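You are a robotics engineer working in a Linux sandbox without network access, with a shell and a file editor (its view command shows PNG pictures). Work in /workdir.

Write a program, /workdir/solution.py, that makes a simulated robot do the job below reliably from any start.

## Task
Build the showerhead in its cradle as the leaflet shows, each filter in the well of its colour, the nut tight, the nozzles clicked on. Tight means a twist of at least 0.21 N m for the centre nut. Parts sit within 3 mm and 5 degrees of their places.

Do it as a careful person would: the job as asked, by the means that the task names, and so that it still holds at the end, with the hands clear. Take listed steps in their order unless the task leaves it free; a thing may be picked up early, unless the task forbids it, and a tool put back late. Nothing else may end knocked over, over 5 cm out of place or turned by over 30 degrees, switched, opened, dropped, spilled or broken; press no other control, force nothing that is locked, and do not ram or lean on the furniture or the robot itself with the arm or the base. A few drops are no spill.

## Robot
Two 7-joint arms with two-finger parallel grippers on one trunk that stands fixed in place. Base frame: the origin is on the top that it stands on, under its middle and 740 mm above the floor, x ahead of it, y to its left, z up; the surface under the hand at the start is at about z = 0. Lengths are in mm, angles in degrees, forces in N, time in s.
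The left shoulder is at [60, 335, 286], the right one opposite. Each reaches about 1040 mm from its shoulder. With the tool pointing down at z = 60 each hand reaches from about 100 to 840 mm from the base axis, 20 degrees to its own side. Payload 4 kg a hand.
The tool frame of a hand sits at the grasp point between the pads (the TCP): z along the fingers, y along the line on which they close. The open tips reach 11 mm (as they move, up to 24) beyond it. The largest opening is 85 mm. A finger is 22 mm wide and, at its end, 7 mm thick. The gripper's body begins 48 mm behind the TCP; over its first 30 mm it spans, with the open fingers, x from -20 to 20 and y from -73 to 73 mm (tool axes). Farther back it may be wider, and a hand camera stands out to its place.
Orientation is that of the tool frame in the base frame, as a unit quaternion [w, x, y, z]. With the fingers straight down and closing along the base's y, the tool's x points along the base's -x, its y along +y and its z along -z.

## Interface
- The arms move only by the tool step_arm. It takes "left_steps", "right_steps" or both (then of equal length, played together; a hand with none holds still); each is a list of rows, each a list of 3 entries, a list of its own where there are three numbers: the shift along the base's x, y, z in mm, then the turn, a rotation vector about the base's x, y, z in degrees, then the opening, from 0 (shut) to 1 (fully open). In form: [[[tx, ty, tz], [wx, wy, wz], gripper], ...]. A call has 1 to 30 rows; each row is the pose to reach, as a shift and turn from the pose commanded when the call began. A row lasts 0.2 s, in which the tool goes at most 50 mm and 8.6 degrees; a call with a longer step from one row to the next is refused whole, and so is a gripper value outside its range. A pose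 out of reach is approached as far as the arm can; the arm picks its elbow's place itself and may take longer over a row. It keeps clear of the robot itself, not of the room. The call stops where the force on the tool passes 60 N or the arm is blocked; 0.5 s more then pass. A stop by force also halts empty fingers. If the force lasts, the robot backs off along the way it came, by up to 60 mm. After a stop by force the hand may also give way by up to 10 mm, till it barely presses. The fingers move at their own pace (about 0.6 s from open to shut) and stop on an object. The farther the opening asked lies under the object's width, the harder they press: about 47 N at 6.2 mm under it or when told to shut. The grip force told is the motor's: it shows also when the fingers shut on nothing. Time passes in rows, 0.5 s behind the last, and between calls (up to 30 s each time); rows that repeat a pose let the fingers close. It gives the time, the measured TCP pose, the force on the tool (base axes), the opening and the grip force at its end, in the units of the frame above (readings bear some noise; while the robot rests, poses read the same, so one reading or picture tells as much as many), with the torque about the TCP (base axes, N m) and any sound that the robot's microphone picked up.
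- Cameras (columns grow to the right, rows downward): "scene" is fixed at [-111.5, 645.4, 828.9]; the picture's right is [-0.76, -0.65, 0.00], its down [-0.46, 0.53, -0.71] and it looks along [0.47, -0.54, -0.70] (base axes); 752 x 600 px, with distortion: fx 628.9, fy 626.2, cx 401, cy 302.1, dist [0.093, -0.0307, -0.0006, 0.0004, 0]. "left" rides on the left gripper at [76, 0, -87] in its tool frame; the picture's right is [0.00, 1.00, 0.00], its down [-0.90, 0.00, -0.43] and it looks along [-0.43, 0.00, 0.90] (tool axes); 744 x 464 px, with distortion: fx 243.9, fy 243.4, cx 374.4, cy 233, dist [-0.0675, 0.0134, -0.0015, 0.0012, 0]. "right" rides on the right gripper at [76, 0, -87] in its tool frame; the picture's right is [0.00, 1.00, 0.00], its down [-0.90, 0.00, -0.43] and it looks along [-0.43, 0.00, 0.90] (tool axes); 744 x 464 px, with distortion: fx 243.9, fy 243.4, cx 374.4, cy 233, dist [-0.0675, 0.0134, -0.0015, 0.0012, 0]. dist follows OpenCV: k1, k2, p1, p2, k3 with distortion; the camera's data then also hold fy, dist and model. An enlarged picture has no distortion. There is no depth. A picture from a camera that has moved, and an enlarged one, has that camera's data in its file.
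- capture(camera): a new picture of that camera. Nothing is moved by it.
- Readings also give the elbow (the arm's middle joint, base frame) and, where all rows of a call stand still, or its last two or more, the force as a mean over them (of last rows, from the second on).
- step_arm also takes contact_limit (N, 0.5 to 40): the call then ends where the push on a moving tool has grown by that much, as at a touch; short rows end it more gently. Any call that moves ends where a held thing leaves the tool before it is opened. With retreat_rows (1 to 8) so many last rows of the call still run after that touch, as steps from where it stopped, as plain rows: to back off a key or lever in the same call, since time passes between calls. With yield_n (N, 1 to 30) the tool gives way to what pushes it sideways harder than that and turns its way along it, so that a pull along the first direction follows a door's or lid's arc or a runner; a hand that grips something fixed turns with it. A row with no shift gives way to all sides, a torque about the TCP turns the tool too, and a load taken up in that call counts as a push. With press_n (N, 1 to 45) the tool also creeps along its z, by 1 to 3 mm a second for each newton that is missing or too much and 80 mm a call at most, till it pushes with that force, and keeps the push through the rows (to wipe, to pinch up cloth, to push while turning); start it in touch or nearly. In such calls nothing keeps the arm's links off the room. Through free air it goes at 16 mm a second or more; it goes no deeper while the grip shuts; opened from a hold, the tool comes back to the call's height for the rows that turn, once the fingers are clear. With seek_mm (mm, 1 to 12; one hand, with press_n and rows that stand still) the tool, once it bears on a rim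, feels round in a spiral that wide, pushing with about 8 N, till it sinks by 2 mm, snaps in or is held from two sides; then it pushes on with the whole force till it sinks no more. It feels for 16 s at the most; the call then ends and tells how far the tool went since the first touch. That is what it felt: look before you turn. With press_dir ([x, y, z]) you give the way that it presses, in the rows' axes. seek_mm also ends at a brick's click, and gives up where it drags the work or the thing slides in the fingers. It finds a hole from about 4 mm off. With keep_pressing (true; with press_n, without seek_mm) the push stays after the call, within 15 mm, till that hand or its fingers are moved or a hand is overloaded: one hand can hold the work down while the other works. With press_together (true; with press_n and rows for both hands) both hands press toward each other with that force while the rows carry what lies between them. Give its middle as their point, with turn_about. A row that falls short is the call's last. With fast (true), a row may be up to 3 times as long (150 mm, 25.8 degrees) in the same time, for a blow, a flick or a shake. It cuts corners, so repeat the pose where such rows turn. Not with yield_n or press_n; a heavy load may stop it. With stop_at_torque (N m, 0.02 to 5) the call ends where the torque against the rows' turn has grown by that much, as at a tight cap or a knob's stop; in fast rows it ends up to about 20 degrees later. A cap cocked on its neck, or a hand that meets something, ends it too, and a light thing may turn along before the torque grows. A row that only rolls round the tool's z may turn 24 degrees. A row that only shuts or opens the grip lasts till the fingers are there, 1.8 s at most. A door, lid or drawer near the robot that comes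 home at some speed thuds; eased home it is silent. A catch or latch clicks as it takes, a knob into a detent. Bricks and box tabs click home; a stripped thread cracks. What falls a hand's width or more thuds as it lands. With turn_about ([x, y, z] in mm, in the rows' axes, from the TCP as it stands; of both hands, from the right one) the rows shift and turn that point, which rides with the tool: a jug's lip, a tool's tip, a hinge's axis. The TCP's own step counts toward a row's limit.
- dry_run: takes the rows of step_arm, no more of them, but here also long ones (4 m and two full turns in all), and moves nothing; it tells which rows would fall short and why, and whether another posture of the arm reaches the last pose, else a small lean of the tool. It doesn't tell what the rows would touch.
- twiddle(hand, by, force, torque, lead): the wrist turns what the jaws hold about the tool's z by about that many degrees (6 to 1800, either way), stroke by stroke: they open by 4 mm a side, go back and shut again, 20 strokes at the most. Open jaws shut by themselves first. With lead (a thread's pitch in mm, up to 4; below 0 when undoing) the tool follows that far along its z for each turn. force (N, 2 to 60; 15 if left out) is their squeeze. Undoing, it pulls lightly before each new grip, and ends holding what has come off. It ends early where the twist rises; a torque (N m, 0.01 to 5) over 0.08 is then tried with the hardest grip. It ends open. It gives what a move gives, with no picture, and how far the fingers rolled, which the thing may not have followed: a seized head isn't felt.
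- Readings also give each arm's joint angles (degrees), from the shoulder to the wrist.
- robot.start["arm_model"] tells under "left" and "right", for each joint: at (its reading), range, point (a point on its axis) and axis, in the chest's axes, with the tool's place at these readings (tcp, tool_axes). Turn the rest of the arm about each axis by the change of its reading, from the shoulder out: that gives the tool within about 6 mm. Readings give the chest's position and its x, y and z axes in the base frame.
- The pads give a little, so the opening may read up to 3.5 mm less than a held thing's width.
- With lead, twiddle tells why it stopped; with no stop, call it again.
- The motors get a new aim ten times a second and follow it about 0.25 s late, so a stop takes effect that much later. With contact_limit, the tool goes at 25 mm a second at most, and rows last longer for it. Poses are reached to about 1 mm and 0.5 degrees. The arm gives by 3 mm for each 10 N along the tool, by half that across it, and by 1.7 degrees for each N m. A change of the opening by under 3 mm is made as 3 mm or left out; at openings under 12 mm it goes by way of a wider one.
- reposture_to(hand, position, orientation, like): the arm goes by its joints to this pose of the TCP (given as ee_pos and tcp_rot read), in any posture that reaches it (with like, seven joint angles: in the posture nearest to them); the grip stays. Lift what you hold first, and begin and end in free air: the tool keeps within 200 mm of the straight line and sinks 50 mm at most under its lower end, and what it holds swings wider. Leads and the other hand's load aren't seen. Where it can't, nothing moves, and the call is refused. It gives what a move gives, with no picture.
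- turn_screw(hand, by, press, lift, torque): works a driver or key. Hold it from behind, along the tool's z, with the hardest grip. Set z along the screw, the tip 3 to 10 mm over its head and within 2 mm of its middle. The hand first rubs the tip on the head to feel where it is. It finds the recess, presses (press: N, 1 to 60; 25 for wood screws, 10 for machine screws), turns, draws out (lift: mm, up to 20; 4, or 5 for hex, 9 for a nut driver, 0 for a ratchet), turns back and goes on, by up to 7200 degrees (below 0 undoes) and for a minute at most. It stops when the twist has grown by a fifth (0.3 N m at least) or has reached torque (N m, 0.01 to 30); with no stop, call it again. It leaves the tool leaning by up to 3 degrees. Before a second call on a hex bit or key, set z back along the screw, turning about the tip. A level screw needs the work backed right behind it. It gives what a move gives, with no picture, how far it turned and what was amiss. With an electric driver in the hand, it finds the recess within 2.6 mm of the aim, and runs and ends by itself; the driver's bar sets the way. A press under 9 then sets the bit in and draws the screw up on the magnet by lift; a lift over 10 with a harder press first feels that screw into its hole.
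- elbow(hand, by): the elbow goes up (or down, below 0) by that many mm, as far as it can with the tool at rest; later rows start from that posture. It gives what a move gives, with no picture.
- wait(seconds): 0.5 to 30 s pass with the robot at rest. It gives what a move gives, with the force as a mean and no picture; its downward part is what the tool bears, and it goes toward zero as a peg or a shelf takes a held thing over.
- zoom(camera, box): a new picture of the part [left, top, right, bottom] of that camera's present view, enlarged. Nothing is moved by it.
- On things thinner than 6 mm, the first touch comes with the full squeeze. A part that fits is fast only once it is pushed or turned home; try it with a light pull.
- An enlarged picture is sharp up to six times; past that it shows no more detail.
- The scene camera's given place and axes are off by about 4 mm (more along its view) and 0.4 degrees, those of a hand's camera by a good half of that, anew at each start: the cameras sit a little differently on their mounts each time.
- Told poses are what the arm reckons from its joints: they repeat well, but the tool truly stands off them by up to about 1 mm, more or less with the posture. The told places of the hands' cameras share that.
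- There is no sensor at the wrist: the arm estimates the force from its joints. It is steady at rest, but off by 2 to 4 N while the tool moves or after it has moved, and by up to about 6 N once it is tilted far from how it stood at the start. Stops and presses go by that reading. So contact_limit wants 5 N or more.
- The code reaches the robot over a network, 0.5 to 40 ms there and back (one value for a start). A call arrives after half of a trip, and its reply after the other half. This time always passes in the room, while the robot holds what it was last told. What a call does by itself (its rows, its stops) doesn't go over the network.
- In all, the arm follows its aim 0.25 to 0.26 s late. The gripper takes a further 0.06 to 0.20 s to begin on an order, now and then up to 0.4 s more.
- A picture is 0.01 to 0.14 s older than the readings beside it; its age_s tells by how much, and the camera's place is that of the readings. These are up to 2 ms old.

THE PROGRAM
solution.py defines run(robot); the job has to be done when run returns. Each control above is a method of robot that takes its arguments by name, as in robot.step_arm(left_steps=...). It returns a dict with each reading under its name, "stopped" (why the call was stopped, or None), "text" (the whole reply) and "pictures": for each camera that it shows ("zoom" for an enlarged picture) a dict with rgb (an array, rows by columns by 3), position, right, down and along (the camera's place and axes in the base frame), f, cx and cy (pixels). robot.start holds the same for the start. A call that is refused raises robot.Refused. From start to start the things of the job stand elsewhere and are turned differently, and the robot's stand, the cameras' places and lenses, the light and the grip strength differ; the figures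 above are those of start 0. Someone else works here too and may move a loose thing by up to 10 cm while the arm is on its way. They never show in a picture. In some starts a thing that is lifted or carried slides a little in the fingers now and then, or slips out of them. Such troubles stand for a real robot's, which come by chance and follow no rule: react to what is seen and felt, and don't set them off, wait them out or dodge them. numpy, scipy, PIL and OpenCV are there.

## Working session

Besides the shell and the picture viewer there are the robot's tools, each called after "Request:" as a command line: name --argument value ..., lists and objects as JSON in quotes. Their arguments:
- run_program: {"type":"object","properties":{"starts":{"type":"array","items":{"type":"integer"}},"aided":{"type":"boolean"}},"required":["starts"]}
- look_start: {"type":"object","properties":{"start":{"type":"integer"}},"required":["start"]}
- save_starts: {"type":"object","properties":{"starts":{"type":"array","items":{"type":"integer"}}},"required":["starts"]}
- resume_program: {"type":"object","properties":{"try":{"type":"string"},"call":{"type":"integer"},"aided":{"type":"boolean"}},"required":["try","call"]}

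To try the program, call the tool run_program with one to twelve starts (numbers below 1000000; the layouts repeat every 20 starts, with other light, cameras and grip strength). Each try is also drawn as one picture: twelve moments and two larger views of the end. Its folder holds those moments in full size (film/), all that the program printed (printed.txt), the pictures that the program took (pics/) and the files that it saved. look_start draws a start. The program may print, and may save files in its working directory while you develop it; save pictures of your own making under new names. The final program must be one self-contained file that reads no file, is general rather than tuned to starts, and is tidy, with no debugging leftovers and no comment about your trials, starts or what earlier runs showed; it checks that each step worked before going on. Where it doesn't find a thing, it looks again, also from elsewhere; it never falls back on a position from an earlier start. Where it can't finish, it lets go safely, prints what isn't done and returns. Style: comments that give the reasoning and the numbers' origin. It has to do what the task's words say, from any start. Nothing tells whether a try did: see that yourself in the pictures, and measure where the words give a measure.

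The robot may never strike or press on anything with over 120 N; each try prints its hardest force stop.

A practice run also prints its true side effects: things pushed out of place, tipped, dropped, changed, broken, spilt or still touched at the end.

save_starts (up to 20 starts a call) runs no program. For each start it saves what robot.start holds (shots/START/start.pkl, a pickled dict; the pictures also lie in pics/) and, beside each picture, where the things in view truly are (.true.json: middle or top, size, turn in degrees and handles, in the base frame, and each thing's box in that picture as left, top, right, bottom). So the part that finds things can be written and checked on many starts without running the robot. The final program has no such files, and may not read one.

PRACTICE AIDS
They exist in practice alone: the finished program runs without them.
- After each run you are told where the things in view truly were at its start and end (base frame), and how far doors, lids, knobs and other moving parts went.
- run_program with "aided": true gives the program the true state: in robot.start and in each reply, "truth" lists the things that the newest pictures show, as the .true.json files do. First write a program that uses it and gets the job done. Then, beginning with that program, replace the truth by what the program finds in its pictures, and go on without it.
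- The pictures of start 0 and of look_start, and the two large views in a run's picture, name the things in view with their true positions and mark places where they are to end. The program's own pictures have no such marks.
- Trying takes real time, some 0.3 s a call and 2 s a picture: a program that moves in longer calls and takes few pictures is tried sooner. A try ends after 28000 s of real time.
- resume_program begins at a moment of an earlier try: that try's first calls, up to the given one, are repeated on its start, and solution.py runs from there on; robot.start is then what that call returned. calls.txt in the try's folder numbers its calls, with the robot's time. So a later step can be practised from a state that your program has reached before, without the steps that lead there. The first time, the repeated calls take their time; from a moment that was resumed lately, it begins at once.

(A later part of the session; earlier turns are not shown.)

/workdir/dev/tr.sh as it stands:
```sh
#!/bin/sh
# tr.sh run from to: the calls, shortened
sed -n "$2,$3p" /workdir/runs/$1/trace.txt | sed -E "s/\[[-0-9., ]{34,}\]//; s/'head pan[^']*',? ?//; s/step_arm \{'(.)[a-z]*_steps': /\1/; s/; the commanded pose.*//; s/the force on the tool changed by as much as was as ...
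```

```bash
cd /workdir/dev; cat src/1_base.py src/2_shapes.py src/4_finding.py
```

```text
"""Builds the showerhead in its cradle in the leaflet's order: post seal, four filters, diffuser
disc, spray plate, centre nut, six nozzles.

Every part is a turned shape of known size, so one enlarged picture from a hand camera gives its
whole pose: the shape's edges are fitted to the picture's. The same fit finds a part on the table,
measures it between the fingers just before it goes in, and checks it on its seat afterwards.

Lengths are in mm, angles in degrees, forces in N; poses are in the base frame unless said otherwise.
"""
import contextlib
import itertools
from dataclasses import dataclass

import cv2
import numpy as np
from scipy.spatial import cKDTree
from scipy.spatial.transform import Rotation

UP = np.array([0.0, 0.0, 1.0])


class Setback(Exception):
    """A step did not work out; the part it was about is looked for and tried again."""


class Stuck(Exception):
    """The job cannot be finished."""


# ---------------------------------------------------------------------------------- geometry

def norm(vectors):
    return np.linalg.norm(vectors, axis=-1)


def unit(vectors):
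    return vectors / np.maximum(norm(vectors), 1e-9)[..., None]


def turn(x=0.0, y=0.0, z=0.0):
    """The matrix of a rotation vector."""
    return cv2.Rodrigues(np.radians([float(x), float(y), float(z)]))[0]


def turn_vector(matrix):
    return Rotation.from_matrix(matrix).as_rotvec(degrees=True)


def shortest_turn(first, second):
    """The turn that takes one unit vector to another."""
    axis = np.cross(first, second)
    if norm(axis) < 1e-6:
        axis = 1e-6 * unit(np.cross(first, [0.6, 0.8, 0.0]))
    return turn(*unit(axis) * np.degrees(np.arctan2(norm(axis), np.dot(first, second))))


def wrap(angle, period=360.0):
    return (angle + period / 2) % period - period / 2


def bearing(vector):
    return float(np.degrees(np.arctan2(vector[1], vector[0])))


def polar(radius, angle, z=0.0):
    return np.array([radius * np.cos(np.radians(angle)), radius * np.sin(np.radians(angle)), z])


def grid(*ranges):
    return np.stack(np.meshgrid(*ranges, indexing="ij"), -1).reshape(-1, len(ranges)).astype(float)


def span(reach, step):
    """Values a step apart from -reach to reach, with zero among them."""
    count = int(round(reach / step))
    return np.arange(-count, count + 1) * float(step)


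class Pose:
    """A frame: its origin, and its axes as the columns of a matrix."""

    def __init__(self, at=(0, 0, 0), axes=None):
        self.at = np.array(at, float)
        self.axes = np.eye(3) if axes is None else np.array(axes, float)

    def __matmul__(self, other):
        return Pose(self.to_world(other.at), self.axes @ other.axes)

    def inverse(self):
        return Pose(-self.at @ self.axes, self.axes.T)

    def to_world(self, points):
        return np.asarray(points, float) @ self.axes.T + self.at

    def to_local(self, points):
        return (np.asarray(points, float) - self.at) @ self.axes

    def shifted(self, shift):
        return Pose(self.at + shift, self.axes)

    def turned(self, matrix, about):
        return Pose(about + matrix @ (self.at - about), matrix @ self.axes)

    @property
    def yaw(self):
        return bearing(self.axes[:, 0])

    @property
    def tilt(self):
        return float(np.degrees(np.arccos(np.clip(self.axes[2, 2], -1, 1))))


# ------------------------------------------------------------------------------------ shapes

class Shape:
    """Turned solids with round dark marks on them. The origin is in the middle of the underside.

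    solids: (profile, centre) pairs; a profile is a closed outline of (radius, height) corners.
    marks: (centre, radius) pairs. period: the turn about z after which the shape looks the same.
    """
    CELL = 0.1  # grain of the cross-sections that lines of sight are tested against

    def __init__(self, solids, marks=(), period=None):
        self.solids = [(np.array(profile, float), np.array(centre, float)) for profile, centre in solids]
        self.marks = np.array([centre for centre, _ in marks]).reshape(-1, 3)
        self.period = period
        self.radius, self.height = self.solids[0][0].max(0)
        self.middle = UP * self.height / 2
        rings = [(centre + UP * z, r, False) for profile, centre in self.solids for r, z in profile if r > 0]
        rings += [(centre, radius, True) for centre, radius in marks]
        points, tangents, on_mark = [], [], []
        for centre, radius, is_mark in rings:
            angles = np.linspace(0, 2 * np.pi, int(np.clip(5 * radius, 8, 150)), endpoint=False)
            outward = np.stack([np.cos(angles), np.sin(angles), 0 * angles], 1)
            points.append(centre + radius * outward)
            tangents.append(np.cross(UP, outward))
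            on_mark.append(np.full(len(angles), is_mark))
        self.points, self.tangents, self.on_mark = map(np.concatenate, (points, tangents, on_mark))
        self.sections = [self._section(profile) for profile, _ in self.solids]

    def _section(self, profile):
        """The filled profile, pared by 0.2 mm so that no edge is hidden by its own faces."""
        corners = np.round(profile / self.CELL).astype(np.int32) + [0, 4]
        filled = np.zeros(corners.max(0)[::-1] + 5, np.uint8)
        cv2.fillPoly(filled, [corners], 1)
        return cv2.erode(filled, np.ones((5, 5), np.uint8)).astype(bool)

    def turned_over(self, pose):
        return pose @ Pose(UP * self.height, turn(x=180))

    def distances(self, points):
        """How far points in its own frame lie outside the shape; below zero inside."""
        flat = np.stack([norm(points[:, :2]), points[:, 2]], 1)
        away = np.maximum(flat[:, 0] - self.radius, abs(flat[:, 1] - self.height / 2) - self.height / 2)
        profile = np.float32(self.solids[0][0])
        outline = np.concatenate([profile, profile[::-1] * np.float32([-1, 1])]) if profile[0, 0] == 0 else profile
        away[away < 0] = [-cv2.pointPolygonTest(outline, tuple(point), True) for point in flat[away < 0]]
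        return away

    def hides(self, points, eye):
        """Which of the points the shape hides from the eye (all in the shape's own frame)."""
        ways = unit(eye - points)
        bound = np.hypot(self.radius, self.height / 2)
        first = np.maximum(((self.middle - points) * ways).sum(1) - bound, 0)
        steps = first[:, None] + np.r_[0.5, 1.0, np.arange(1.6, 2 * bound, 1.2)]
        probes = (points[:, None] + steps[..., None] * ways[:, None]).astype(np.float32)
        hidden = np.zeros(len(points), bool)
        for (_, centre), section in zip(self.solids, self.sections):
            r = np.hypot(probes[..., 0] - centre[0], probes[..., 1] - centre[1]) / self.CELL + 0.5
            z = (probes[..., 2] - centre[2]) / self.CELL + 4.5
            rows, columns = section.shape
            hidden |= section[z.clip(0, rows - 1).astype(int), r.clip(0, columns - 1).astype(int)].any(1)
        return hidden

    def edges(self, eye, with_marks):
        """Points and tangents of the edges seen from the eye, with the outlines of the outer wall."""
        keep = ~self.on_mark | with_marks
        points, tangents = [self.points[keep]], [self.tangents[keep]]
        profile, away = self.solids[0][0], norm(eye[:2])
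        wall = profile[profile[:, 0] == self.radius, 1]
        if away > 1.5 * self.radius:
            heights = np.arange(wall.min() + 1, wall.max(), 1.5)[:, None] * UP
            for side in (-1, 1):
                angle = bearing(eye) + side * np.degrees(np.arccos(self.radius / away))
                points.append(polar(self.radius, angle) + heights)
                tangents.append(np.tile(UP, (len(heights), 1)))
        points, tangents = np.concatenate(points), np.concatenate(tangents)
        seen = ~self.hides(points, eye)
        return points[seen], tangents[seen]


def circle_of_marks(count, radius, z, size):
    return [(polar(radius, 360 * i / count, z), size) for i in range(count)]


# The kit's dimensions, measured in close pictures of each part.
AXIS = (0, 0, 0)
FILTER = Shape([([(0, 0), (9, 0), (10.8, 0), (12, 1.2), (12, 22.8), (10.8, 24), (9, 24), (0, 24)], AXIS)],
               circle_of_marks(8, 5.5, 24, 1.0) + circle_of_marks(8, 5.5, 0, 1.0), period=45)
SEAL = Shape([([(6.5, 1), (7.5, 0), (10.4, 0), (11, 0.6), (11, 23.4), (10.4, 24), (7.5, 24), (6.5, 23)], AXIS)])
NOZZLE = Shape([([(0, 8), (4.7, 8), (4.7, 0.7), (5.5, 0), (9.5, 0), (10, 0.5), (10, 7.5), (10, 13), (8, 15),
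                  (0, 15)], AXIS)], circle_of_marks(6, 5, 15, 0.9) + [(UP * 15, 0.9)], period=60)
NUT = Shape([([(0, 13), (4.2, 13), (4.2, 1), (5.2, 0), (13.5, 0), (14, 0.5), (14, 13.5), (11.5, 16), (0, 16)], AXIS)])
DIFFUSER = Shape([([(6.5, 0), (47, 0), (47, 3), (12, 3), (12, 15), (11, 16), (7.5, 16), (6.5, 15)], AXIS)],
                 [mark for count, radius in ((12, 22.1), (18, 31.1), (24, 40.1))
                  for mark in circle_of_marks(count, radius, 3, 1.3)], period=60)
SPIGOT_CIRCLE, PLATE_FACE = 36.0, 24.0
SPIGOTS = [polar(SPIGOT_CIRCLE, 60 * i, PLATE_FACE) for i in range(6)]
PLATE = Shape([([(6.5, 20), (52, 20), (52, 0), (55, 0), (55, 22), (53, 24), (13, 24), (13, 34), (12, 35), (7.5, 35),
                 (6.5, 34)], AXIS)] + [([(0, 0), (4.5, -1), (4.5, 6), (3.5, 7), (0, 7)], at) for at in SPIGOTS],
              circle_of_marks(6, SPIGOT_CIRCLE, 31, 2.3) + circle_of_marks(36, 50, 24, 0.8)
              + circle_of_marks(12, 20, 24, 0.8), period=60)
# The body's frame has x along the handle; its heights count from the table that the cradle stands on.
WELL_CIRCLE, BOWL_FLOOR, BOWL_RIM, POST_TOP = 32.0, 18.0, 38.0, 83.0
WELLS = [polar(WELL_CIRCLE, 45 + 90 * i, BOWL_FLOOR) for i in range(4)]
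BODY = Shape([([(0, 12), (50, 12), (55, 24), (55, 38), (51.2, 38), (50, 36.8), (50, 18), (6, 18), (6, 71), (5, 72),
                (4, 72), (4, 82), (3, 83), (0, 83)], AXIS)]
             + [([(12.6, -1), (15.5, -1), (15.5, 8.6), (13.7, 8.6), (12.6, 7.7)], at) for at in WELLS], period=90)


@dataclass(eq=False)
class Kind:
    """A kind of part, and how it is held."""
    name: str
    shape: Shape
    width: float  # where the fingers take it
    tips: float  # how far over its underside the finger tips end, so that they stay clear of its seat
    colour: str = None  # where that tells it from others
    ledge: float = 0.0  # the height of the disc round a hub
    soft: bool = False  # a hard grip flattens it
    count: int = 1
    two_ended: bool = False  # it is the same either way up


POST_SEAL = Kind("post seal", SEAL, 22, 12, "blue", soft=True, two_ended=True)
FILTERS = [Kind(f"{name} filter", FILTER, 24, 13, colour, two_ended=True) for name, colour
           in (("cotton", "white"), ("carbon", "black"), ("citrus", "orange"), ("mineral", "green"))]
DIFFUSER_DISC = Kind("diffuser disc", DIFFUSER, 24, 5.5, ledge=3)
SPRAY_PLATE = Kind("spray plate", PLATE, 26, 26, ledge=PLATE_FACE)
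CENTRE_NUT = Kind("centre nut", NUT, 28, 3)
NOZZLES = Kind("nozzle", NOZZLE, 20, 3, "teal", count=6)
KINDS = [POST_SEAL, *FILTERS, DIFFUSER_DISC, SPRAY_PLATE, CENTRE_NUT, NOZZLES]


@dataclass(eq=False)
class Part:
    kind: Kind
    pose: Pose
    seated: bool = False
    setbacks: int = 0

    @property
    def middle(self):
        return self.pose.to_world(self.kind.shape.middle)


# --------------------------------------------------------------------- finding things in wide pictures

class Overview:
    """A wide picture, laid flat on the table, with the table's own colour learnt from it."""
    CELL = 2.5

    def __init__(self, shot):
        self.shot = shot
        self.foot = shot.camera.at * [1, 1, 0]
        self.reach = 1.4 * shot.camera.at[2]  # beyond 55 degrees from the vertical, things hide each other
        spots = self.foot + grid(span(self.reach, 8), span(self.reach, 8), [0])
        tones = sample(shot.blurred(1.0), shot.project(spots[shot.shows(spots)]))
        # The top is reddish brown, unlike the walls and the leaflet: begin with the redder spots' median.
        redness = tones[:, 0] - tones[:, 1]
        away = norm(tones - np.median(tones[redness >= np.percentile(redness, 40)], 0))
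        wood = away <= np.percentile(away, 40)
        for _ in range(4):
            self.wood = tones[wood].mean(0)
            spread = np.cov(tones[wood].T) + 0.012 ** 2 * np.eye(3) + 0.1 ** 2  # with grain, and shade
            self.whiten = np.linalg.cholesky(np.linalg.inv(spread)).astype(np.float32)
            wood = norm((tones - self.wood) @ self.whiten) < 2.8
        self.strangeness = norm((shot.blurred(1.0) - self.wood) @ self.whiten)  # in standard deviations

    def sees_table(self, points):
        """Through which points the camera sees a patch of bare table."""
        bare = cv2.morphologyEx((self.strangeness < 3).astype(np.uint8), cv2.MORPH_OPEN, np.ones((9, 9), np.uint8))
        return (sample(bare * 255, self.shot.project(points)) > 250) & self.shot.shows(points)

    def blobs(self, radius, height):
        """Spots of about that radius that differ from their surroundings nearly all round, the plainest first."""
        cell = self.CELL * (1 if radius < 20 else 2)
        line = span(self.reach + 3 * radius, cell)
        spots = (self.foot + grid(line, line, [height])).reshape(len(line), len(line), 3)
        pixels, seen = self.shot.project(spots), self.shot.shows(spots)
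        colour = (sample(self.shot.tones, pixels) - self.wood) @ self.whiten
        colour /= np.maximum(norm(colour) / 8, 1)[..., None]  # or a gaudy small thing passes for a large one
        # Chrome mirrors the table, so its mean colour is little apart; its mean strangeness still is.
        flat = np.dstack([colour, 1.5 * sample(self.strangeness, pixels).clip(1.5, 5)])
        inside, outside = (cv2.GaussianBlur(flat, (0, 0), sigma / cell) for sigma in (0.45 * radius, 0.25 * radius))
        steps = [np.round(polar((1.3 * radius + 14) / cell, angle)[:2]).astype(int) for angle in range(0, 360, 30)]
        contrasts = np.array([inside - np.roll(outside, step, (0, 1)) for step in steps])
        # Taken along their mean direction, so that an edge, which lies between its two sides, scores nothing.
        score = np.sort((contrasts * unit(contrasts.mean(0))).sum(-1), 0)[1:4].mean(0) * seen
        peak = score == cv2.dilate(score, np.ones((2 * int(1.3 * radius / cell) + 1,) * 2, np.uint8))
        peak &= (score > 3) & (norm((spots - self.foot)[..., :2]) < self.reach)
        peak &= cv2.erode(seen.astype(np.uint8), np.ones((2 * int(0.8 * radius / cell) + 1,) * 2, np.uint8)) > 0
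        return spots[peak][np.argsort(-score[peak])]


def colour_name(shot, points):
    """The kit's colours lie far enough apart for fixed limits, whatever a camera's cast."""
    red, green, blue = np.median(sample(shot.tones, shot.project(points)), 0)
    if blue - green > 0.2:
        return "blue"
    if green - red > 0.12:
        return "teal" if blue - green > -0.25 else "green"
    if red - green > 0.3:
        return "orange"
    return "black" if green < np.log(25 + 108) else "white"


def part_colour(shot, shape, pose, others=()):
    """The colour of a small part's wall and the rims of its ends."""
    rings = [(shape.radius - 1.5, 0), (shape.radius - 1.5, shape.height), (shape.radius, shape.height / 2)]
    points = pose.to_world([polar(r, angle, z) for r, z in rings for angle in range(0, 360, 10)])
    seen = in_sight(shot, points, [(shape, pose), *others])
    return colour_name(shot, points[seen]) if seen.any() else None


def recognise(shot, shape, colours, spot, tilts, floors, others):
    """Fits a shape of one of the colours to a blob, at one of the tilts (any way round) on one of the floors."""
    rise = (shot.camera.at - spot) / (shot.camera.at - spot)[2]  # along the line of sight, for each mm of height
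    large, level = shape.radius > 20, len(floors) == 1 and all(tilt % 90 == 0 for tilt in tilts)
    poses = []
    for tilt in tilts:
        if large and 45 < tilt < 135:  # a disc does not stay on edge, and so seen it would fit any straight line
            continue
        across, along = abs(np.sin(np.radians(tilt))), abs(np.cos(np.radians(tilt)))
        middle = spot + rise * (np.mean(floors) + shape.radius * across + shape.height / 2 * along - spot[2])
        ways = np.arange(0, 90, 7.5) if shape is BODY else np.linspace(0, 360, int(23 * across) + 1, endpoint=False)
        poses += [Pose(middle, turn(z=way) @ turn(y=tilt)) @ Pose(-shape.middle) for way in ways]
    reach, grain = (27, 3.0) if large else (14, 2.0)  # how far a blob's middle may be from the thing's
    frame = np.array([[1, 0, 0], [0, 1, 0], rise])
    shifts = grid(span(reach, grain), span(reach, grain), floors - np.mean(floors)) @ frame
    fine = grid(span(grain, 1), span(grain, 1), [0] if level else span(9, 3)) @ frame
    guesses = (pose for pose in best_shifts(shot, shape, poses, shifts, grain)
               if not colours or part_colour(shot, shape, pose) in colours)
    fits = [Fit(poses[0], 0.0)]
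    for pose in itertools.islice(guesses, 3 if level and 0 in tilts else 10):
        nudges = grid([0], [0], span(6, 3) if len(poses) > 2 else [0]) if level else grid(*[span(7, 7)] * 3)
        nudged = [pose.turned(turn(*nudge), pose.to_world(shape.middle)) for nudge in nudges]
        pose = best_shifts(shot, shape, nudged, fine, 1.2)[0]
        fit = fit_shape(shot, shape, [pose], fine, [9, 9, 0.7, *LEVEL[3:]] if level else ANYHOW, others)
        # A sliver that looks out from behind something else fits any edge, so it counts for less.
        seen, whole = (len(visible_edges(shot, shape, fit.pose, False, each)[0]) for each in (others, ()))
        fits.append(Fit(fit.pose, fit.quality * min(1, seen / (0.6 * whole + 1))))
    return best_of(fits)
```

```bash
cd /workdir/dev; cat src/5_arm.py src/6_room.py; cat drops.py
```

```text
# -------------------------------------------------------------------------------------- arms

FULL_OPENING = 85.0
TOOL_DOWN = np.diag([1.0, -1.0, -1.0])
# A hand camera's right, down and along in the tool frame: it looks 25.5 degrees in toward the fingers.
CAMERA_AXES = turn(y=-25.48) @ turn(z=90)
SIDEWAYS_GIVE = 0.15  # mm for each newton across the tool (the robot's data)
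WRIST_LENGTH = 310.0  # from the TCP back to the wrist's middle (arm model)
# Shoulder to wrist: links of 421 and 314 mm with the elbow bent by 2 to 145 degrees, less a margin.
WRIST_RANGE = (252.0, 722.0)


def tool_axes(heading, lean=0.0):
    """Fingers down, the camera toward the heading; with a lean the hand tips toward its camera."""
    return turn(z=heading) @ turn(y=lean) @ TOOL_DOWN


def heading_of(tool):
    return bearing(tool.axes[:, 1]) + 90


class Arm:
    """One arm with its gripper and camera, moved by absolute poses."""

    def __init__(self, robot, side):
        self.robot, self.side, self.reply = robot, side, robot.start
        chest = Pose(robot.start["chest position"], np.transpose(robot.start["chest axes"]))
        model = robot.start["arm_model"][side]
        self.shoulder = chest.to_world(model["point"][1])
        # The arms are mirror images: their last joints count opposite ways round.
        self.sense = np.sign(np.subtract(model["point"][6], model["tcp"]) @ model["axis"][6])
        self.aim = self.measured()  # the pose last commanded, which the rows of a call count from
        self.opening = FULL_OPENING
        self.mount = Pose(self.aim.to_local(robot.start["pictures"][side]["position"]), CAMERA_AXES)
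        self.correction = Pose()  # from the camera's told pose to its true one
        self.calibrated = False
        self.part, self.grip = None, None  # what it holds, and that part's pose in the tool frame
        # High up in front of its own shoulder, the hand is out of the other's way and far from any wall.
        self.rest = Pose(self.shoulder * [1, 1.15, 0] + [195, 0, 330], tool_axes(0))

    def read(self, name):
        return self.reply[f"{self.side}_{name}"]

    def measured(self):
        w, x, y, z = self.read("tcp_rot")
        return Pose(self.read("ee_pos"), Rotation.from_quat([x, y, z, w]).as_matrix())

    # Pictures

    def shot(self, picture):
        tool = told_camera(picture) @ self.mount.inverse()
        return Shot(picture, self.correction, tool, self.read("width"))

    def look(self):
        return self.shot(self.robot.capture(camera=self.side)["pictures"][self.side])

    def zoom(self, point, radius):
        """An enlarged picture of the ball of that radius round the point."""
        view = self.shot(self.robot.start["pictures"][self.side])
        view.camera = self.measured() @ self.mount @ self.correction
        pixels = view.project(point + radius * unit(grid(*[(-1, 0, 1)] * 3)))
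        half = np.minimum(max(1 / 6, *(np.ptp(pixels, axis=0) / view.size)), 1) * view.size / 2  # sharp to 6 times
        middle = np.clip((pixels.min(0) + pixels.max(0)) / 2, half, view.size - half)
        box = [int(round(value)) for value in (*(middle - half), *(middle + half))]
        return self.shot(self.robot.zoom(camera=self.side, box=box)["pictures"]["zoom"])

    def calibrate(self):
        """Finds how the camera truly sits, from where it sees the open pads."""
        shot = self.shot(self.robot.zoom(camera=self.side, box=self._pad_box())["pictures"]["zoom"])
        fit = fit_pads(shot)
        self.calibrated = fit.quality > 0.6
        if self.calibrated:
            self.correction = shot.camera.inverse() @ shot.tool @ fit.pose.inverse() @ shot.camera

    def _pad_box(self):
        view = self.shot(self.robot.start["pictures"][self.side])
        pixels = view.project(view.tool.to_world(pad_edges(FULL_OPENING)[0]))
        corners = np.clip([pixels.min(0) - 30, pixels.max(0) + 30], 0, view.size)
        return [int(value) for value in corners.ravel()]

    # Paths

    def stretch(self, tool):
        """The way from the shoulder to the wrist."""
        return tool.to_world(-UP * WRIST_LENGTH) - self.shoulder

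    def twist(self, tool):
        """The hand's heading against the way the arm points; the last joint is in its middle at 0."""
        return wrap(heading_of(tool) - bearing(self.stretch(tool)))

    def in_range(self, tool):
        return WRIST_RANGE[0] < norm(self.stretch(tool)) < WRIST_RANGE[1]

    def path(self, goals, step=40.0):
        """Poses one row apart through the goals; the hand turns the way that keeps its last joint in range."""
        poses, here = [], self.aim
        last_joint = self.sense * self.read("joint angles")[6]
        twist = last_joint + wrap(self.twist(here) - last_joint)
        for goal in goals:
            if goal is not goals[-1] and norm(goal.at - here.at) < 0.1 and np.allclose(goal.axes, here.axes):
                continue
            swing = wrap(heading_of(goal) - heading_of(here))
            new_twist = twist + swing + wrap(self.twist(goal) - twist - swing)
            if abs(new_twist) > 185 and abs(new_twist) > abs(twist) - 5 and (abs(swing) > 5 or abs(new_twist) > 215):
                swing, new_twist = (angle - 360 * np.sign(new_twist) for angle in (swing, new_twist))
            rest = turn_vector((turn(z=swing) @ here.axes).T @ goal.axes)
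            # Downward at 80 mm/s at most, a blow stays under 120 N although the stop at 60 N comes 0.25 s late.
            count = int(max(norm(goal.at - here.at) / step, (here.at - goal.at)[2] / 16, np.hypot(swing, norm(rest)) / 7.5)) + 1
            for share in np.arange(1, count + 1) / count:
                poses.append(Pose(here.at + share * (goal.at - here.at),
                                  turn(z=share * swing) @ here.axes @ turn(*(share * rest))))
            here, twist = goal, new_twist
        return poses

    def rows(self, poses):
        rows, last = [], np.zeros(3)
        for pose in poses:
            vector = turn_vector(pose.axes @ self.aim.axes.T)
            last = min((vector + 360 * k * unit(vector) for k in (-1, 0, 1)), key=lambda v: norm(v - last))
            rows.append([(pose.at - self.aim.at).tolist(), last.tolist(), self.opening / FULL_OPENING])
        return rows

    def reaches(self, poses):
        thinned = poses[::-(len(poses) // 30 + 1)][::-1]
        try:
            return "fall short" not in self.robot.dry_run(**{f"{self.side}_steps": self.rows(thinned)})["text"]
        except self.robot.Refused:
            return False

    # Motion

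    def play(self, poses, pushing=False, **options):
        """One call of step_arm. Returns why it was stopped, if it was."""
        self.reply = self.robot.step_arm(**{f"{self.side}_steps": self.rows(poses)}, **options)
        self.aim = poses[-1]
        # A stop or a row out of reach leaves the command where the hand is; a mere push on the hand does not.
        if self.reply["stopped"] or not (pushing or self.is_at(self.aim, 3, 1.5) or norm(self.read("wrist_force")) > 9):
            self.aim = self.measured()
        return self.reply["stopped"]

    def is_at(self, pose, distance, angle):
        now = self.measured()
        return norm(now.at - pose.at) < distance and norm(turn_vector(now.axes @ pose.axes.T)) < angle

    def follow(self, poses):
        """Moves through free air; anything that stops the hand or keeps it short is a setback."""
        for piece in np.array_split(poses, (len(poses) + 21) // 22):  # 22 rows turn by less than half a turn
            stopped = self.play(piece)
            if stopped or not self.is_at(piece[-1], 8, 4):
                raise Setback(stopped or f"the {self.side} arm fell short")
            # Readings scatter round the commanded pose, so leaning toward them takes out any drift.
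            now = self.measured()
            drift = turn(*(0.25 * turn_vector(now.axes @ self.aim.axes.T)))
            self.aim = Pose(self.aim.at + 0.25 * (now.at - self.aim.at), drift @ self.aim.axes)

    def journey(self, poses):
        """Follows a long path. The elbow swings out as the hand leans, where a wall may be, so it is raised again."""
        for piece in np.array_split(poses, 1 + len(poses) // 6 * any(pose.tilt < 170 for pose in poses)):
            sideways = unit(np.cross(self.stretch(self.aim), UP))
            if abs((self.read("elbow") - self.shoulder) @ sideways) > 110:
                with contextlib.suppress(self.robot.Refused):
                    self.reply = self.robot.elbow(hand=self.side, by=200)
            self.follow(piece)

    def move(self, *goals, step=40.0):
        self.follow(self.path(goals, step))

    def touch(self, goal, force, step=3.0):
        """Moves toward the goal until the push has grown by the force. Tells whether it has."""
        start, way = self.aim.at, unit(goal.at - self.aim.at)
        stopped = self.play(self.path([goal], max(step, norm(goal.at - start) / 28)), contact_limit=force)
        if stopped and "row's line" in self.reply["text"]:  # the command stays on the line, as far as the hand got
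            self.aim = Pose(start + way * ((self.aim.at - start) @ way), goal.axes)
        return bool(stopped)

    def press(self, goal, force, wring=0.0):
        """Pushes straight down until the hand is at the goal, the push is that hard, or a snap is heard.

        The arm gives sideways too, by up to a third of what it gives along the push, and that would
        cock a part. So it goes in short steps and steers back onto the goal's line after each.
        With each step it turns to and fro by the wring, so that friction cannot hold the part on a chamfer.
        """
        unloaded, last = np.array(self.read("wrist_force")), self.measured()
        for sense in (1, -1) * 20:
            now, push = self.measured(), self.read("wrist_force") - unloaded
            if push[2] > force or now.at[2] < goal.at[2]:
                break
            step = 2.5 + 0.7 * (last.at[2] - now.at[2]) * (5 < push[2] < 25)  # longer while the part slides along
            aside = 0.8 * (goal.at - now.at + SIDEWAYS_GIVE * push) * [1, 1, 0]
            pose = Pose(self.aim.at + aside - UP * step, turn(z=sense * wring) @ goal.axes)
            if self.play([*self.path([pose]), pose, pose][:3], pushing=True) or self.reply.get("heard"):
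                break
            last = now
        self.play([Pose(self.measured().at, self.aim.axes)] * 2)

    def twist_on(self, torque):
        """Turns what is between the fingers by a few degrees, up to that torque, and lets go. Returns the torque it bore.

        The reading wanders by 0.2 N m as the joints move, but hardly as the fingers open: that drop is the measure.
        """
        def felt(pose):
            self.play([pose] * 3, pushing=True)
            return self.read("torque")[2]

        opening = self.opening
        self.set_opening(0)
        unloaded = loaded = felt(self.aim)
        for _ in range(10):
            if loaded - unloaded < torque:
                loaded = felt(self.aim @ Pose(axes=turn(z=0.7)))
        self.set_opening(opening)
        return loaded - felt(self.aim)

    def set_opening(self, opening):
        self.opening = float(opening)
        self.play([self.aim, self.aim])

    def close_on(self, width, soft):
        """Grips a part of that width. Tells whether it is between the fingers."""
        if not soft:
            self.set_opening(0)
            return abs(self.read("width") - width) < 3.5
        # The rubber goes oval from about 1.5 N on, and an opening is only good to a millimetre, so it is felt for.
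        for opening in width - np.arange(0.6, 4, 0.4):
            if self.opening < opening + 4:  # the gripper makes no change under 3 mm
                self.set_opening(opening + 5)
            self.set_opening(opening)
            if self.read("grasp_force") > 0.85:
                return True
        return False

    def holds(self):
        """Whether the fingers are still stopped by the part."""
        if self.part is None:
            return False
        return self.read("grasp_force") > 0.35 if self.part.kind.soft else self.read("width") > 10

# ----------------------------------------------------------------------------- what is where

def block(low, high, step):
    """Points that fill a box."""
    return grid(*[np.linspace(a, b, int(np.ceil((b - a) / step)) + 1) for a, b in zip(low, high)])


def column(foot, radius, low, high, step=15):
    """Points on the wall of an upright cylinder."""
    return np.array([foot + polar(radius, angle, z) for angle in range(0, 360, 10) for z in range(low, high + 1, step)])


def hand_boxes(opening):
    """The hand as rounded boxes in the tool frame: their middles, half sizes and radii. The pads come first."""
    half, tip = opening / 2, tip_reach(opening)
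    one_side = [((-11, half, tip - 20), (11, half + 7, 24)), ((-11, half, tip - 40), (11, half + 14, tip - 20)),
                ((-20, 0, tip - 55), (20, min(half + 35, 73), tip - 40)), ((-20, 0, -95), (20, 73, tip - 55))]
    boxes = [(np.array(corners) * [1, side, 1], 0) for corners in one_side for side in (1, -1)]
    boxes += [(((0, 0, -330), (0, 0, -105)), 47),  # palm and wrist
              (((-68, -28, -115), (0, 28, -75)), 0),  # the gripper's cable box
              (((0, -45, -175), (102, 45, -75)), 0)]  # camera
    corners = np.array([corners for corners, _ in boxes], float)
    return corners.mean(1), np.ptp(corners, axis=1) / 2, np.array([radius for _, radius in boxes])


# The cradle in the body's frame: a tray with 12 mm walls, the handle between its pegs, and the post's shaft.
CRADLE_LOW, CRADLE_HIGH, CRADLE_FLOOR, CRADLE_TOP = np.array([-68.0, -68.0]), np.array([218.0, 68.0]), 12.0, 27.0
CRADLE = block((*CRADLE_LOW, CRADLE_TOP), (*CRADLE_HIGH, CRADLE_TOP), 4)
CRADLE = CRADLE[((CRADLE[:, :2] < CRADLE_LOW + 12.5) | (CRADLE[:, :2] > CRADLE_HIGH - 12.5)).any(1)]
CRADLE = np.concatenate([CRADLE, CRADLE - 15 * UP, block((55, -13, 26), (204, 13, 38), 5),
                         block((145, -23, 36), (155, 23, 36), 4), column(np.zeros(3), 6, 18, 72, 4)])


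class Room:
    """The parts found so far, the body in its cradle, and the ground that the hands may be over."""
    CELL = 5.0

    def __init__(self, shoulders):
        self.parts, self.body = [], None
        self.cells = block((-250, -900, 0), (1000, 900, 0), self.CELL).reshape(251, 361, 3)
        feet = [shoulder * [1, 1, 0] for shoulder in shoulders]
        # The robot's own ground is known: two arm bases, wider at the shoulders, and the mast between them.
        self.free = np.hypot(self.cells[..., 0] - feet[0][0], (abs(self.cells[..., 1]) - abs(feet[0][1])).clip(0)) < 200
        self.robot = np.concatenate([column(foot, 49, 0, 700) for foot in feet] + [column(foot, 72, 220, 340) for foot in feet]
                                    + [column(np.zeros(3), 52, 0, 90), block((-110, -28, 85), (77, 28, 107), 8)])
        self.blocked, self.tall = ~self.free, np.zeros((0, 3))
        self.on_table = list(feet)  # all between these spots is table, for it has no bays

    def in_cradle(self, points, margin=0.0):
        if self.body is None:
            return np.zeros(np.shape(points)[:-1], bool)
        local = self.body.to_local(points)[..., :2]
        return ((local > CRADLE_LOW - margin) & (local < CRADLE_HIGH + margin)).all(-1)

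    def stands(self, part):
        """Whether the part stands upright on the table."""
        return part.pose.tilt < 3 and part.pose.at[2] < 2.5

    def is_free(self, point):
        index = np.round((point - self.cells[0, 0])[:2] / self.CELL).astype(int)
        return (index >= 0).all() and (index < self.blocked.shape).all() and not self.blocked[tuple(index)]

    def loose(self, kind):
        return [part for part in self.parts if part.kind is kind and not part.seated]

    def lacking(self):
        return [kind for kind in KINDS if sum(part.kind is kind for part in self.parts) < kind.count]

    def add(self, part):
        """Notes a part; one more than the kit holds means that an earlier one has been moved."""
        if part.kind not in self.lacking():
            if not self.loose(part.kind):
                return
            self.parts.remove(min(self.loose(part.kind), key=lambda old: norm(old.middle - part.middle)))
        self.parts.append(part)
        self.on_table.append(part.middle)
        self.free |= norm((self.cells - part.middle)[..., :2]) < part.kind.shape.radius + 10

    def has_space_for(self, part):
        """A fit that cuts into the table, the cradle's floor or another thing is a false one."""
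        shape = part.kind.shape
        floor = CRADLE_FLOOR if self.in_cradle(part.middle, -12) else 0
        return (part.pose.to_world(shape.points)[:, 2].min() > floor - 4
                and shape.distances(part.pose.to_local(self.obstacles(tall=False))).min() > -4)

    def forget(self, part):
        if part in self.parts:
            self.parts.remove(part)

    def carve(self, view):
        """Ground where no picture has shown bare table may hold something tall: the leaflet, a box, a wall."""
        self.free |= view.sees_table(self.cells) | view.sees_table(self.cells + 25 * UP) | self.in_cradle(self.cells, 15)
        square = np.ones((3, 3), np.uint8)
        _, labels, stats, _ = cv2.connectedComponentsWithStats(cv2.morphologyEx(np.uint8(~self.free), cv2.MORPH_OPEN, square))
        self.blocked = (labels > 0) & (stats[labels, cv2.CC_STAT_AREA] * self.CELL ** 2 > 3000)  # larger than a small part
        outline = self.cells[self.blocked & (cv2.erode(np.uint8(self.blocked), square) == 0)]
        self.tall = np.concatenate([outline[level % 2::2] + UP * (5 + 20 * level) for level in range(24)])

    def solids(self, near, without=None):
        """The (shape, pose) pairs that may hide something near that point."""
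        pairs = [(part.kind.shape, part.pose) for part in self.parts if part is not without]
        pairs += [(BODY, self.body)] if self.body else []
        return [(shape, pose) for shape, pose in pairs if norm((pose.at - near)[:2]) < shape.radius + 70]

    def obstacles(self, without=None, tall=True):
        points = [self.robot, self.tall] if tall else [self.robot]
        points += [part.pose.to_world(part.kind.shape.points[::2]) for part in self.parts if part is not without]
        if self.body:
            points += [self.body.to_world(BODY.points), self.body.to_world(CRADLE)]
        return np.concatenate(points)


def clearance(obstacles, tool, opening, shape=None, grip=None):
    """How far the hand, with a shape held at that grip, stays from the obstacle points and the table; 20 at most."""
    middles, halves, radii = hand_boxes(opening)
    centres, extents = tool.to_world(middles), halves @ abs(tool.axes.T) + radii[:, None]
    gap = min(20.0, (centres - extents)[2:, 2].min())  # the pads are meant to come close to the table
    low, high = (centres - extents).min(0) - [40, 40, 50], (centres + extents).max(0) + 40
    local = tool.to_local(obstacles[((obstacles > low) & (obstacles < high)).all(1)])
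    beyond = abs(local[:, None] - middles) - halves
    gap = (norm(beyond.clip(0)) + beyond.max(-1).clip(None, 0) - radii).min(initial=gap)
    if shape:
        gap = shape.distances(grip.to_local(local)).min(initial=gap)
    return gap


# ======== test harness: lets go of parts in mid-carry, to exercise the recovery
MAXSET=16; MAXT=1900; DROP={'rng':None,'in':False,'done':set(),'p':0.28}
_ins=Builder.insert
def _i(self,seat):
    if DROP['rng'] is None: DROP['rng']=np.random.default_rng(int(self.robot.start['pictures']['left']['rgb'].sum()))
    DROP['in']=id(seat) not in DROP['done'] and DROP['rng'].random()<DROP['p']*(0.6 if seat.kind is NOZZLES else 1); DROP['done'].add(id(seat))
    try: return _ins(self,seat)
    finally: DROP['in']=False
Builder.insert=_i
_j=Arm.journey
def _jj(self,poses):
    if not(DROP['in'] and self.part): return _j(self,poses)
    k=int(DROP['rng'].integers(1,len(poses)+1)); self.follow(poses[:k]); old=self.opening
    log('INJECT',self.part.kind.name,'row',k,'of',len(poses),(self.aim@self.grip).at.round(0))
    self.opening=self.part.kind.width+8; self.play((list(poses[k:k+1]) or [self.aim])*3); self.set_opening(old)
    raise Setback('injected drop')
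Arm.journey=_jj
```

```bash
cd /workdir/dev; grep -n "colour" ../runs/026_start267/log.txt | tail -12 | cut -c1-160; grep -n "colour" spy.py; echo; W=330 ./tr.sh 026_start260 470 482
```

```text
1739:183 282s   colour black r-g -0.05 b-g 0.15 g 76 <genexpr>
1740:183 282s   colour black r-g -0.05 b-g 0.15 g 76 <genexpr>
1741:183 282s   colour black r-g -0.05 b-g -0.14 g 87 <genexpr>
1742:183 282s   colour black r-g -0.05 b-g -0.14 g 87 <genexpr>
1743:183 282s   colour black r-g 0.19 b-g -0.20 g 85 <genexpr>
1744:183 282s   colour black r-g 0.19 b-g -0.20 g 85 <genexpr>
1745:183 282s   colour black r-g -0.02 b-g -0.05 g 82 <genexpr>
1746:183 282s   colour black r-g -0.02 b-g -0.05 g 82 <genexpr>
1747:183 282s   colour black r-g 0.17 b-g -0.08 g 90 <genexpr>
1748:183 282s   colour black r-g 0.17 b-g -0.08 g 90 <genexpr>
1750:183 282s   colour blue r-g 0.01 b-g 0.32 g 58 identify
1755:187 288s   colour black r-g -0.04 b-g 0.19 g 40 look_closely
53:_cn=colour_name
54:def colour_name(shot,points):
55:    c=_cn(shot,points); r,g,b=np.median(sample(shot.tones,shot.project(points)),0); log('  colour',c,'r-g %.2f b-g %.2f g %.0f'%(r-g,b-g,np.exp(g)-25),sys._getframe(2).f_code.co_name); return c

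470 zoom {'camera': 'right', 'box': [314, 197, 438, 274]} -> 
471 r(2, [0.6, -1.4, -17.4], 0, 38.0)} -> 781.4 [369.1, -236.3, 54.8] [0.6, -0.1, -0.4] 38.4 0.0 
472 r(6, [0.0, -0.1, -27.9], 0, 38.0), 'contact_limit': 10} -> 783.1 [369.1, -236.9, 27.1] [0.0, -0.5, 0.9] 38.4 0.0 
473 r(2, 0, 0, 0.0)} -> 784.3 [368.9, -237.0, 27.1] [0.4, -0.9, 0.3] 19.6 46.5 
474 r(3, [0.0, 0.0, 12.0], 0, 0.0)} -> 785.4 [369.5, -237.4, 38.9] [-0.7, -1.3, -0.7] 19.6 47.0 
475 dry_run {'right_steps': (12, [-80.1, 254.6, 50.2], [0.1, 0.1, -30.3], 0.0)} -> ['right hand would fall short: row 7, 8, 9, 10, 11, 12 (row 7: joint 1 at its end (1 is at the shoulder); short by 29.0 mm and 3.0 degrees; another posture of the arm reaches the last pose)']
476 dry_run {'right_steps': (12, [-80.1, 254.6, 50.2], [0.1, 0.1, -30.3], 0.0)} -> ['right hand would fall short: row 7, 8, 9, 10, 11, 12 (row 7: joint 1 at its end (1 is at the shoulder); short by 29.0 mm and 3.0 degrees; another posture of the arm reaches the last pose)']
477 dry_run {'right_steps': (12, [-80.1, 254.6, 50.2], [0.1, 0.1, -30.3], 0.0)} -> ['right hand would fall short: row 7, 8, 9, 10, 11, 12 (row 7: joint 1 at its end (1 is at the shoulder); short by 29.0 mm and 3.0 degrees; another posture of the arm reaches the last pose)']
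478 dry_run {'right_steps': (13, [-80.1, 254.6, 50.2], [0.1, 0.1, -30.3], 0.0)} -> ['right hand would fall short: row 8, 9, 10, 11, 12, 13 (row 8: joint 1 at its end (1 is at the shoulder); short by 25.0 mm and 3.0 degrees; another posture of the arm reaches the last pose)']
479 dry_run {'right_steps': (12, [-80.1, 254.6, 50.2], [0.1, 0.1, -30.3], 0.0)} -> ['right hand would fall short: row 7, 8, 9, 10, 11, 12 (row 7: joint 1 at its end (1 is at the shoulder); short by 26.0 mm and 2.0 degrees; another posture of the arm reaches the last pose)']
480 dry_run {'right_steps': (14, [-80.1, 254.6, 50.2], [0.1, 0.1, -30.3], 0.0)} -> ['right hand would fall short: row 9, 10, 11, 12, 13, 14 (row 9: joint 1 at its end (1 is at the shoulder); short by 23.0 mm and 2.0 degrees; another posture of the arm reaches the last pose)']
481 dry_run {'right_steps': (15, [-80.1, 254.6, 50.2], [0.1, 0.1, -30.3], 0.0)} -> ['right hand would fall short: row 10, 11, 12, 13, 14, 15 (row 10: joint 1 at its end (1 is at the shoulder); short by 18.0 mm and 2.0 degrees; another posture of the arm reaches the last pose)']
482 dry_run {'right_steps': (17, [-80.1, 254.6, 50.2], [0.1, 0.1, -30.3], 0.0)} -> ['right hand would fall short: row 10, 11, 12, 13, 14, 15, 16, 17 (row 10: joint 1 at its end (1 is at the shoulder); short by 9.0 mm and 1.0 degrees; another posture of the arm reaches the last pose)']
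```

```bash
cd /workdir/dev; cat spy.py | cut -c1-260; cat resume.py; sed -n 1,200p lib.py | cut -c1-200
```

```text
# ======== development logging (not part of the final program)
import pickle, time, sys, builtins
LOG=open('log.txt','w'); STATE={'t':0,'n':0,'k':0}
def log(*a): builtins.print('%d %.0fs'%(STATE['n'],STATE['t']),*a,file=LOG,flush=True)
MAXSET=7; MAXT=1300; np.set_printoptions(suppress=True)
def print(*a): builtins.print(*a); log('PRINT',*a); STATE['k']+=1
CALLS=open('trace.txt','w')
class Proxy:
    def __init__(s,r): s._r=r; s.start=r.start; s.Refused=r.Refused
    def __getattr__(s,name):
        f=getattr(s._r,name)
        def call(**kw):
            if STATE['k']>MAXSET or STATE['t']>MAXT: builtins.print('DEV ABORT'); sys.exit(0)
            r=f(**kw); STATE['n']+=1; STATE['t']=r.get('t') or STATE['t']
            h=kw.get('hand') or ('left' if 'left_steps' in kw else 'right' if 'right_steps' in kw else None)
            a={k:(v if not k.endswith('steps') else (len(v),np.round(v[-1][0],1).tolist(),np.round(v[-1][1],1).tolist(),round(v[-1][2]*85,1))) for k,v in kw.items()}
            extra=[l for l in r['text'].split('\n') if not l.startswith(('left_','right_','chest','t:','stops so')) and 'joints allow' not in l] if name not in('zoom','capture') else ''
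            builtins.print(STATE['n'],name,a,'->',*([r.get('t')]+[r.get(h+'_'+k) for k in('ee_pos','wrist_force','width','grasp_force','joint angles')] if h and 't' in r else []),extra,file=CALLS,flush=True)
            if name=='step_arm': STATE['peak']=STATE.get('f'); STATE['f']=r.get(h+'_wrist_force')
            if name=='elbow': log('  elbow',h,r.get(h+'_elbow'),r.get(h+'_joint angles'))
            if r.get('heard'): log('HEARD',r['heard'])
            if name=='twiddle': log('twiddle',r['stopped'],r.get('fingers rolled'),r.get(h+'_ee_pos'),r.get(h+'_torque'))
            if 'contact_limit' in kw: log('touch',kw['contact_limit'],(r['stopped'] or '')[:60],r.get(h+'_ee_pos'),r.get(h+'_width'))
            return r
        return call
def _save(shot):
    if not hasattr(shot,'name'):
        shot.name='s%04d'%STATE['n']
        d={k:(v if not isinstance(v,Pose) else (v.at,v.axes)) for k,v in shot.__dict__.items() if k not in('tones','_blurred','rgb')}
        d['jpg']=cv2.imencode('.jpg',shot.rgb,[cv2.IMWRITE_JPEG_QUALITY,97,cv2.IMWRITE_JPEG_SAMPLING_FACTOR,cv2.IMWRITE_JPEG_SAMPLING_FACTOR_444])[1]
        pickle.dump(('shot',d),SHOTS); SHOTS.flush()
    return shot.name
SHOTS=open('shots.pkl','wb')
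NAMES={id(v):k for k,v in list(globals().items()) if isinstance(v,Shape)}
def _plain(x):
    if isinstance(x,Pose): return {'P':(x.at,x.axes)}
    if isinstance(x,Shape): return {'S':NAMES[id(x)]}
    return [_plain(y) for y in x] if isinstance(x,(list,tuple)) else x
def _logged(fn):
    def g(shot,shape,*a,**k):
        t0=time.process_time(); f=fn(shot,shape,*a,**k); fr=sys._getframe(1)
        while fr.f_code.co_name in('<genexpr>','<dictcomp>','<listcomp>','best_of'): fr=fr.f_back
        who=fr.f_code.co_name
        if who!='recognise':
            n=_save(shot); pickle.dump(('fit',n,who,NAMES[id(shape)],f.pose.at,f.pose.axes,f.quality),SHOTS); pickle.dump(('args',n,fn.__name__,_plain((shape,)+a),_plain(list(k.items()))),SHOTS); SHOTS.flush()
            x=''
            if who=='measure_grip': gp=shot.tool.inverse()@f.pose; x='grip %s swing %.1f'%(gp.at.round(1),np.degrees(np.arctan2(gp.axes[0,2],-gp.axes[2,2])))
            log(' fit',n,who,NAMES[id(shape)],f.pose.at.round(1),'tilt %.1f yaw %.1f q %.2f'%(f.pose.tilt,f.pose.yaw,f.quality),x,'(%.1fs)'%(time.process_time()-t0))
        return f
    return g
fit_shape=_logged(fit_shape); recognise=_logged(recognise)
_cn=colour_name
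def colour_name(shot,points):
    c=_cn(shot,points); r,g,b=np.median(sample(shot.tones,shot.project(points)),0); log('  colour',c,'r-g %.2f b-g %.2f g %.0f'%(r-g,b-g,np.exp(g)-25),sys._getframe(2).f_code.co_name); return c
def _traced(cls,name):
    fn=getattr(cls,name)
    def g(self,*a,**k):
        t0=time.process_time()
        if name not in('begin_best','calibrate'): log(name,*[getattr(x,'name',None) or getattr(x,'side',None) or getattr(getattr(x,'kind',None),'name','') for x in a])
        try: r=fn(self,*a,**k)
        except Setback as e: log('  setback in',name,e); raise
        if name=='begin_best': log('  chose',a[1],r.arm.side,'cost %.1f pinch %d tilt %d head %.0f open %.0f'%(r.cost,r.pinch.cost if r.pinch else 0,180-r.poses[-1].tilt,heading_of(r.poses[-1]),r.opening),r.poses[-1].at.round(0),'failed',sum(o.cost==np.inf for
        if name=='calibrate': log('calibrated',self.calibrated,self.correction.at.round(2).tolist(),turn_vector(self.correction.axes).round(2).tolist())
        if name=='survey':
            im=np.uint8(np.dstack([self.room.free*255,~self.room.blocked*255,self.room.free*255])); cv2.imwrite('map.png',im[::-1,::-1])
            log('FOUND',[(p.kind.name,p.pose.at.round(0).tolist()) for p in self.room.parts],self.room.body and (self.room.body.at.round(1),round(self.room.body.yaw,1)))
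        if name in('fill','survey','read_wells'): _snapshot(self)
        return r
    setattr(cls,name,g)
def _snapshot(b):
    P=lambda p:p and (p.at,p.axes); r=b.room
    pickle.dump(dict(parts=[(KINDS.index(p.kind),P(p.pose),p.seated) for p in r.parts],body=P(r.body),free=np.packbits(r.free),blocked=np.packbits(r.blocked),tall=r.tall.astype(np.float16),on_table=r.on_table,corr=[P(a.correction) for a in b.arms],arm=b.arms.i
for _n in('survey','look_over','begin_best','take','set_down','search'): _traced(Handler,_n)
for _n in('fill','insert','recover','push_home','screw_home','read_wells'): _traced(Builder,_n)
_traced(Arm,'calibrate')
_press=Arm.press
def _p(self,goal,*force):
    n=STATE['n']; r=_press(self,goal,*force); log('  press',STATE['n']-n,'calls; off goal',(self.measured().at-goal.at).round(1),'peak',STATE.get('peak')); return r
Arm.press=_p
_tw=Arm.twist_on
def _t(self,q):
    n=STATE['n']; r=_tw(self,q); log('  twist_on',STATE['n']-n,'calls',round(r,2)); return r
Arm.twist_on=_t
_run=run
def run(robot):
    pickle.dump(robot.start,open('start.pkl','wb'))
    _run(Proxy(robot))

def restore(robot,run,state):
    d='/workdir/runs/%s/'%run
    s=pickle.load(open(d+'state%d.pkl'%state,'rb'))
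    robot=Proxy(robot); robot.start=pickle.load(open(d+'start.pkl','rb'))
    b=Builder(robot); r=b.room; rep=robot.wait(seconds=0.5)
    r.parts=[Part(KINDS[k],Pose(*p),seated) for k,p,seated in s['parts']]; r.body=Pose(*s['body'])
    U=lambda a:np.unpackbits(a)[:r.free.size].reshape(r.free.shape).astype(bool)
    r.free,r.blocked,r.tall,r.on_table=U(s['free']),U(s['blocked']),s['tall'].astype(float),s['on_table']
    for a,c in zip(b.arms,s['corr']):
        a.reply=rep; a.aim=a.measured(); a.correction=Pose(*c); a.calibrated=True; a.opening=min(85.0,a.read('width'))
    b.arm=b.arms[s['arm']]
    return b
def true_of(reply,name):
    return [t for t in reply.get('truth',[]) if name in t['name']]
import glob,pickle,json,time,sys
exec(''.join(open(f).read() for f in sorted(glob.glob('/workdir/dev/src/[1-9]*.py'))))
def survey(n):
    f=glob.glob(f'/workdir/runs/012_start{n}/survey.pkl')[0]
    return [Shot(p,Pose(*c),Pose(*t)) for p,c,t in pickle.load(open(f,'rb'))]
def truth(n):
    T={}
    for f in glob.glob(f'/workdir/shots/{n%20}/pics/*.true.json'):
        d=json.load(open(f))
        for t in (d if isinstance(d,list) else d['things']): T[t['name'],round(t['centre'][0]),round(t['centre'][1])]=t
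    return list(T.values())
STARTS=[24,45,66,87,109,132,155,178]
ARGS={}
def unplain(x):
    if isinstance(x,dict): return Pose(*x['P']) if 'P' in x else globals()[x['S']]
    return [unplain(y) for y in x] if isinstance(x,list) else x
def replay(run,i,shot):
    fn,a,k=ARGS[run,i]; return globals()[fn](shot,*unplain(a),**dict(unplain(k)))
def load(run):
    shots,fits={},[]
    f=open(glob.glob(f'/workdir/runs/{run}*/shots.pkl')[0],'rb')
    while True:
        try: e=pickle.load(f)
        except Exception: break
        if e[0]=='shot': shots[e[1]['name']]=e[1]
        elif e[0]=='args': ARGS[run,len(fits)-1]=e[2:]
        else: fits.append(e[1:])
    return shots,fits
def mkshot(d):
    s=Shot.__new__(Shot); s.__dict__.update(d); s.rgb=cv2.imdecode(d['jpg'],1); s.camera=Pose(*d['camera']); s.tool=Pose(*d['tool'])
    s.tones=np.log(s.rgb.astype(np.float32)+25); s._blurred={}; return s
def draw(s,items,label=''):
    im=s.rgb.copy()
    for shape,pose in items:
        pts,_=visible_edges(s,shape,pose,True)
        for u in s.project(pose.to_world(pts)): cv2.circle(im,tuple(int(v) for v in u*16),20,(255,0,0),-1,cv2.LINE_AA,4)
    cv2.putText(im,label,(4,22),0,.75,(255,255,0),2,cv2.LINE_AA); return im
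def sheet(ims,cols,w,out='/tmp/m.png'):
    ims=[cv2.resize(i,(w,int(w*.624)),interpolation=cv2.INTER_AREA) for i in ims]
    while len(ims)%cols: ims.append(ims[0]*0)
    cv2.imwrite(out,np.vstack([np.hstack(ims[i:i+cols]) for i in range(0,len(ims),cols)])[...,::-1])
class FakeRobot:
    Refused=ValueError
    def __init__(s,start): s.start=start
    def dry_run(s,**k): return {'text':'ok'}
def offline(run,state):
    d=glob.glob(f'/workdir/runs/{run}*')[0]+'/'; s=pickle.load(open(d+'state%d.pkl'%state,'rb'))
    b=Builder(FakeRobot(pickle.load(open(d+'start.pkl','rb')))); r=b.room
    r.parts=[Part(KINDS[k],Pose(*p),seated) for k,p,seated in s['parts']]; r.body=Pose(*s['body'])
    U=lambda a:np.unpackbits(a)[:r.free.size].reshape(r.free.shape).astype(bool)
    r.free,r.blocked,r.tall,r.on_table=U(s['free']),U(s['blocked']),s['tall'].astype(float),s['on_table']
    for a in b.arms: a.aim=a.rest
    b.arm=b.arms[s['arm']]; return b
np.set_printoptions(suppress=True)
```

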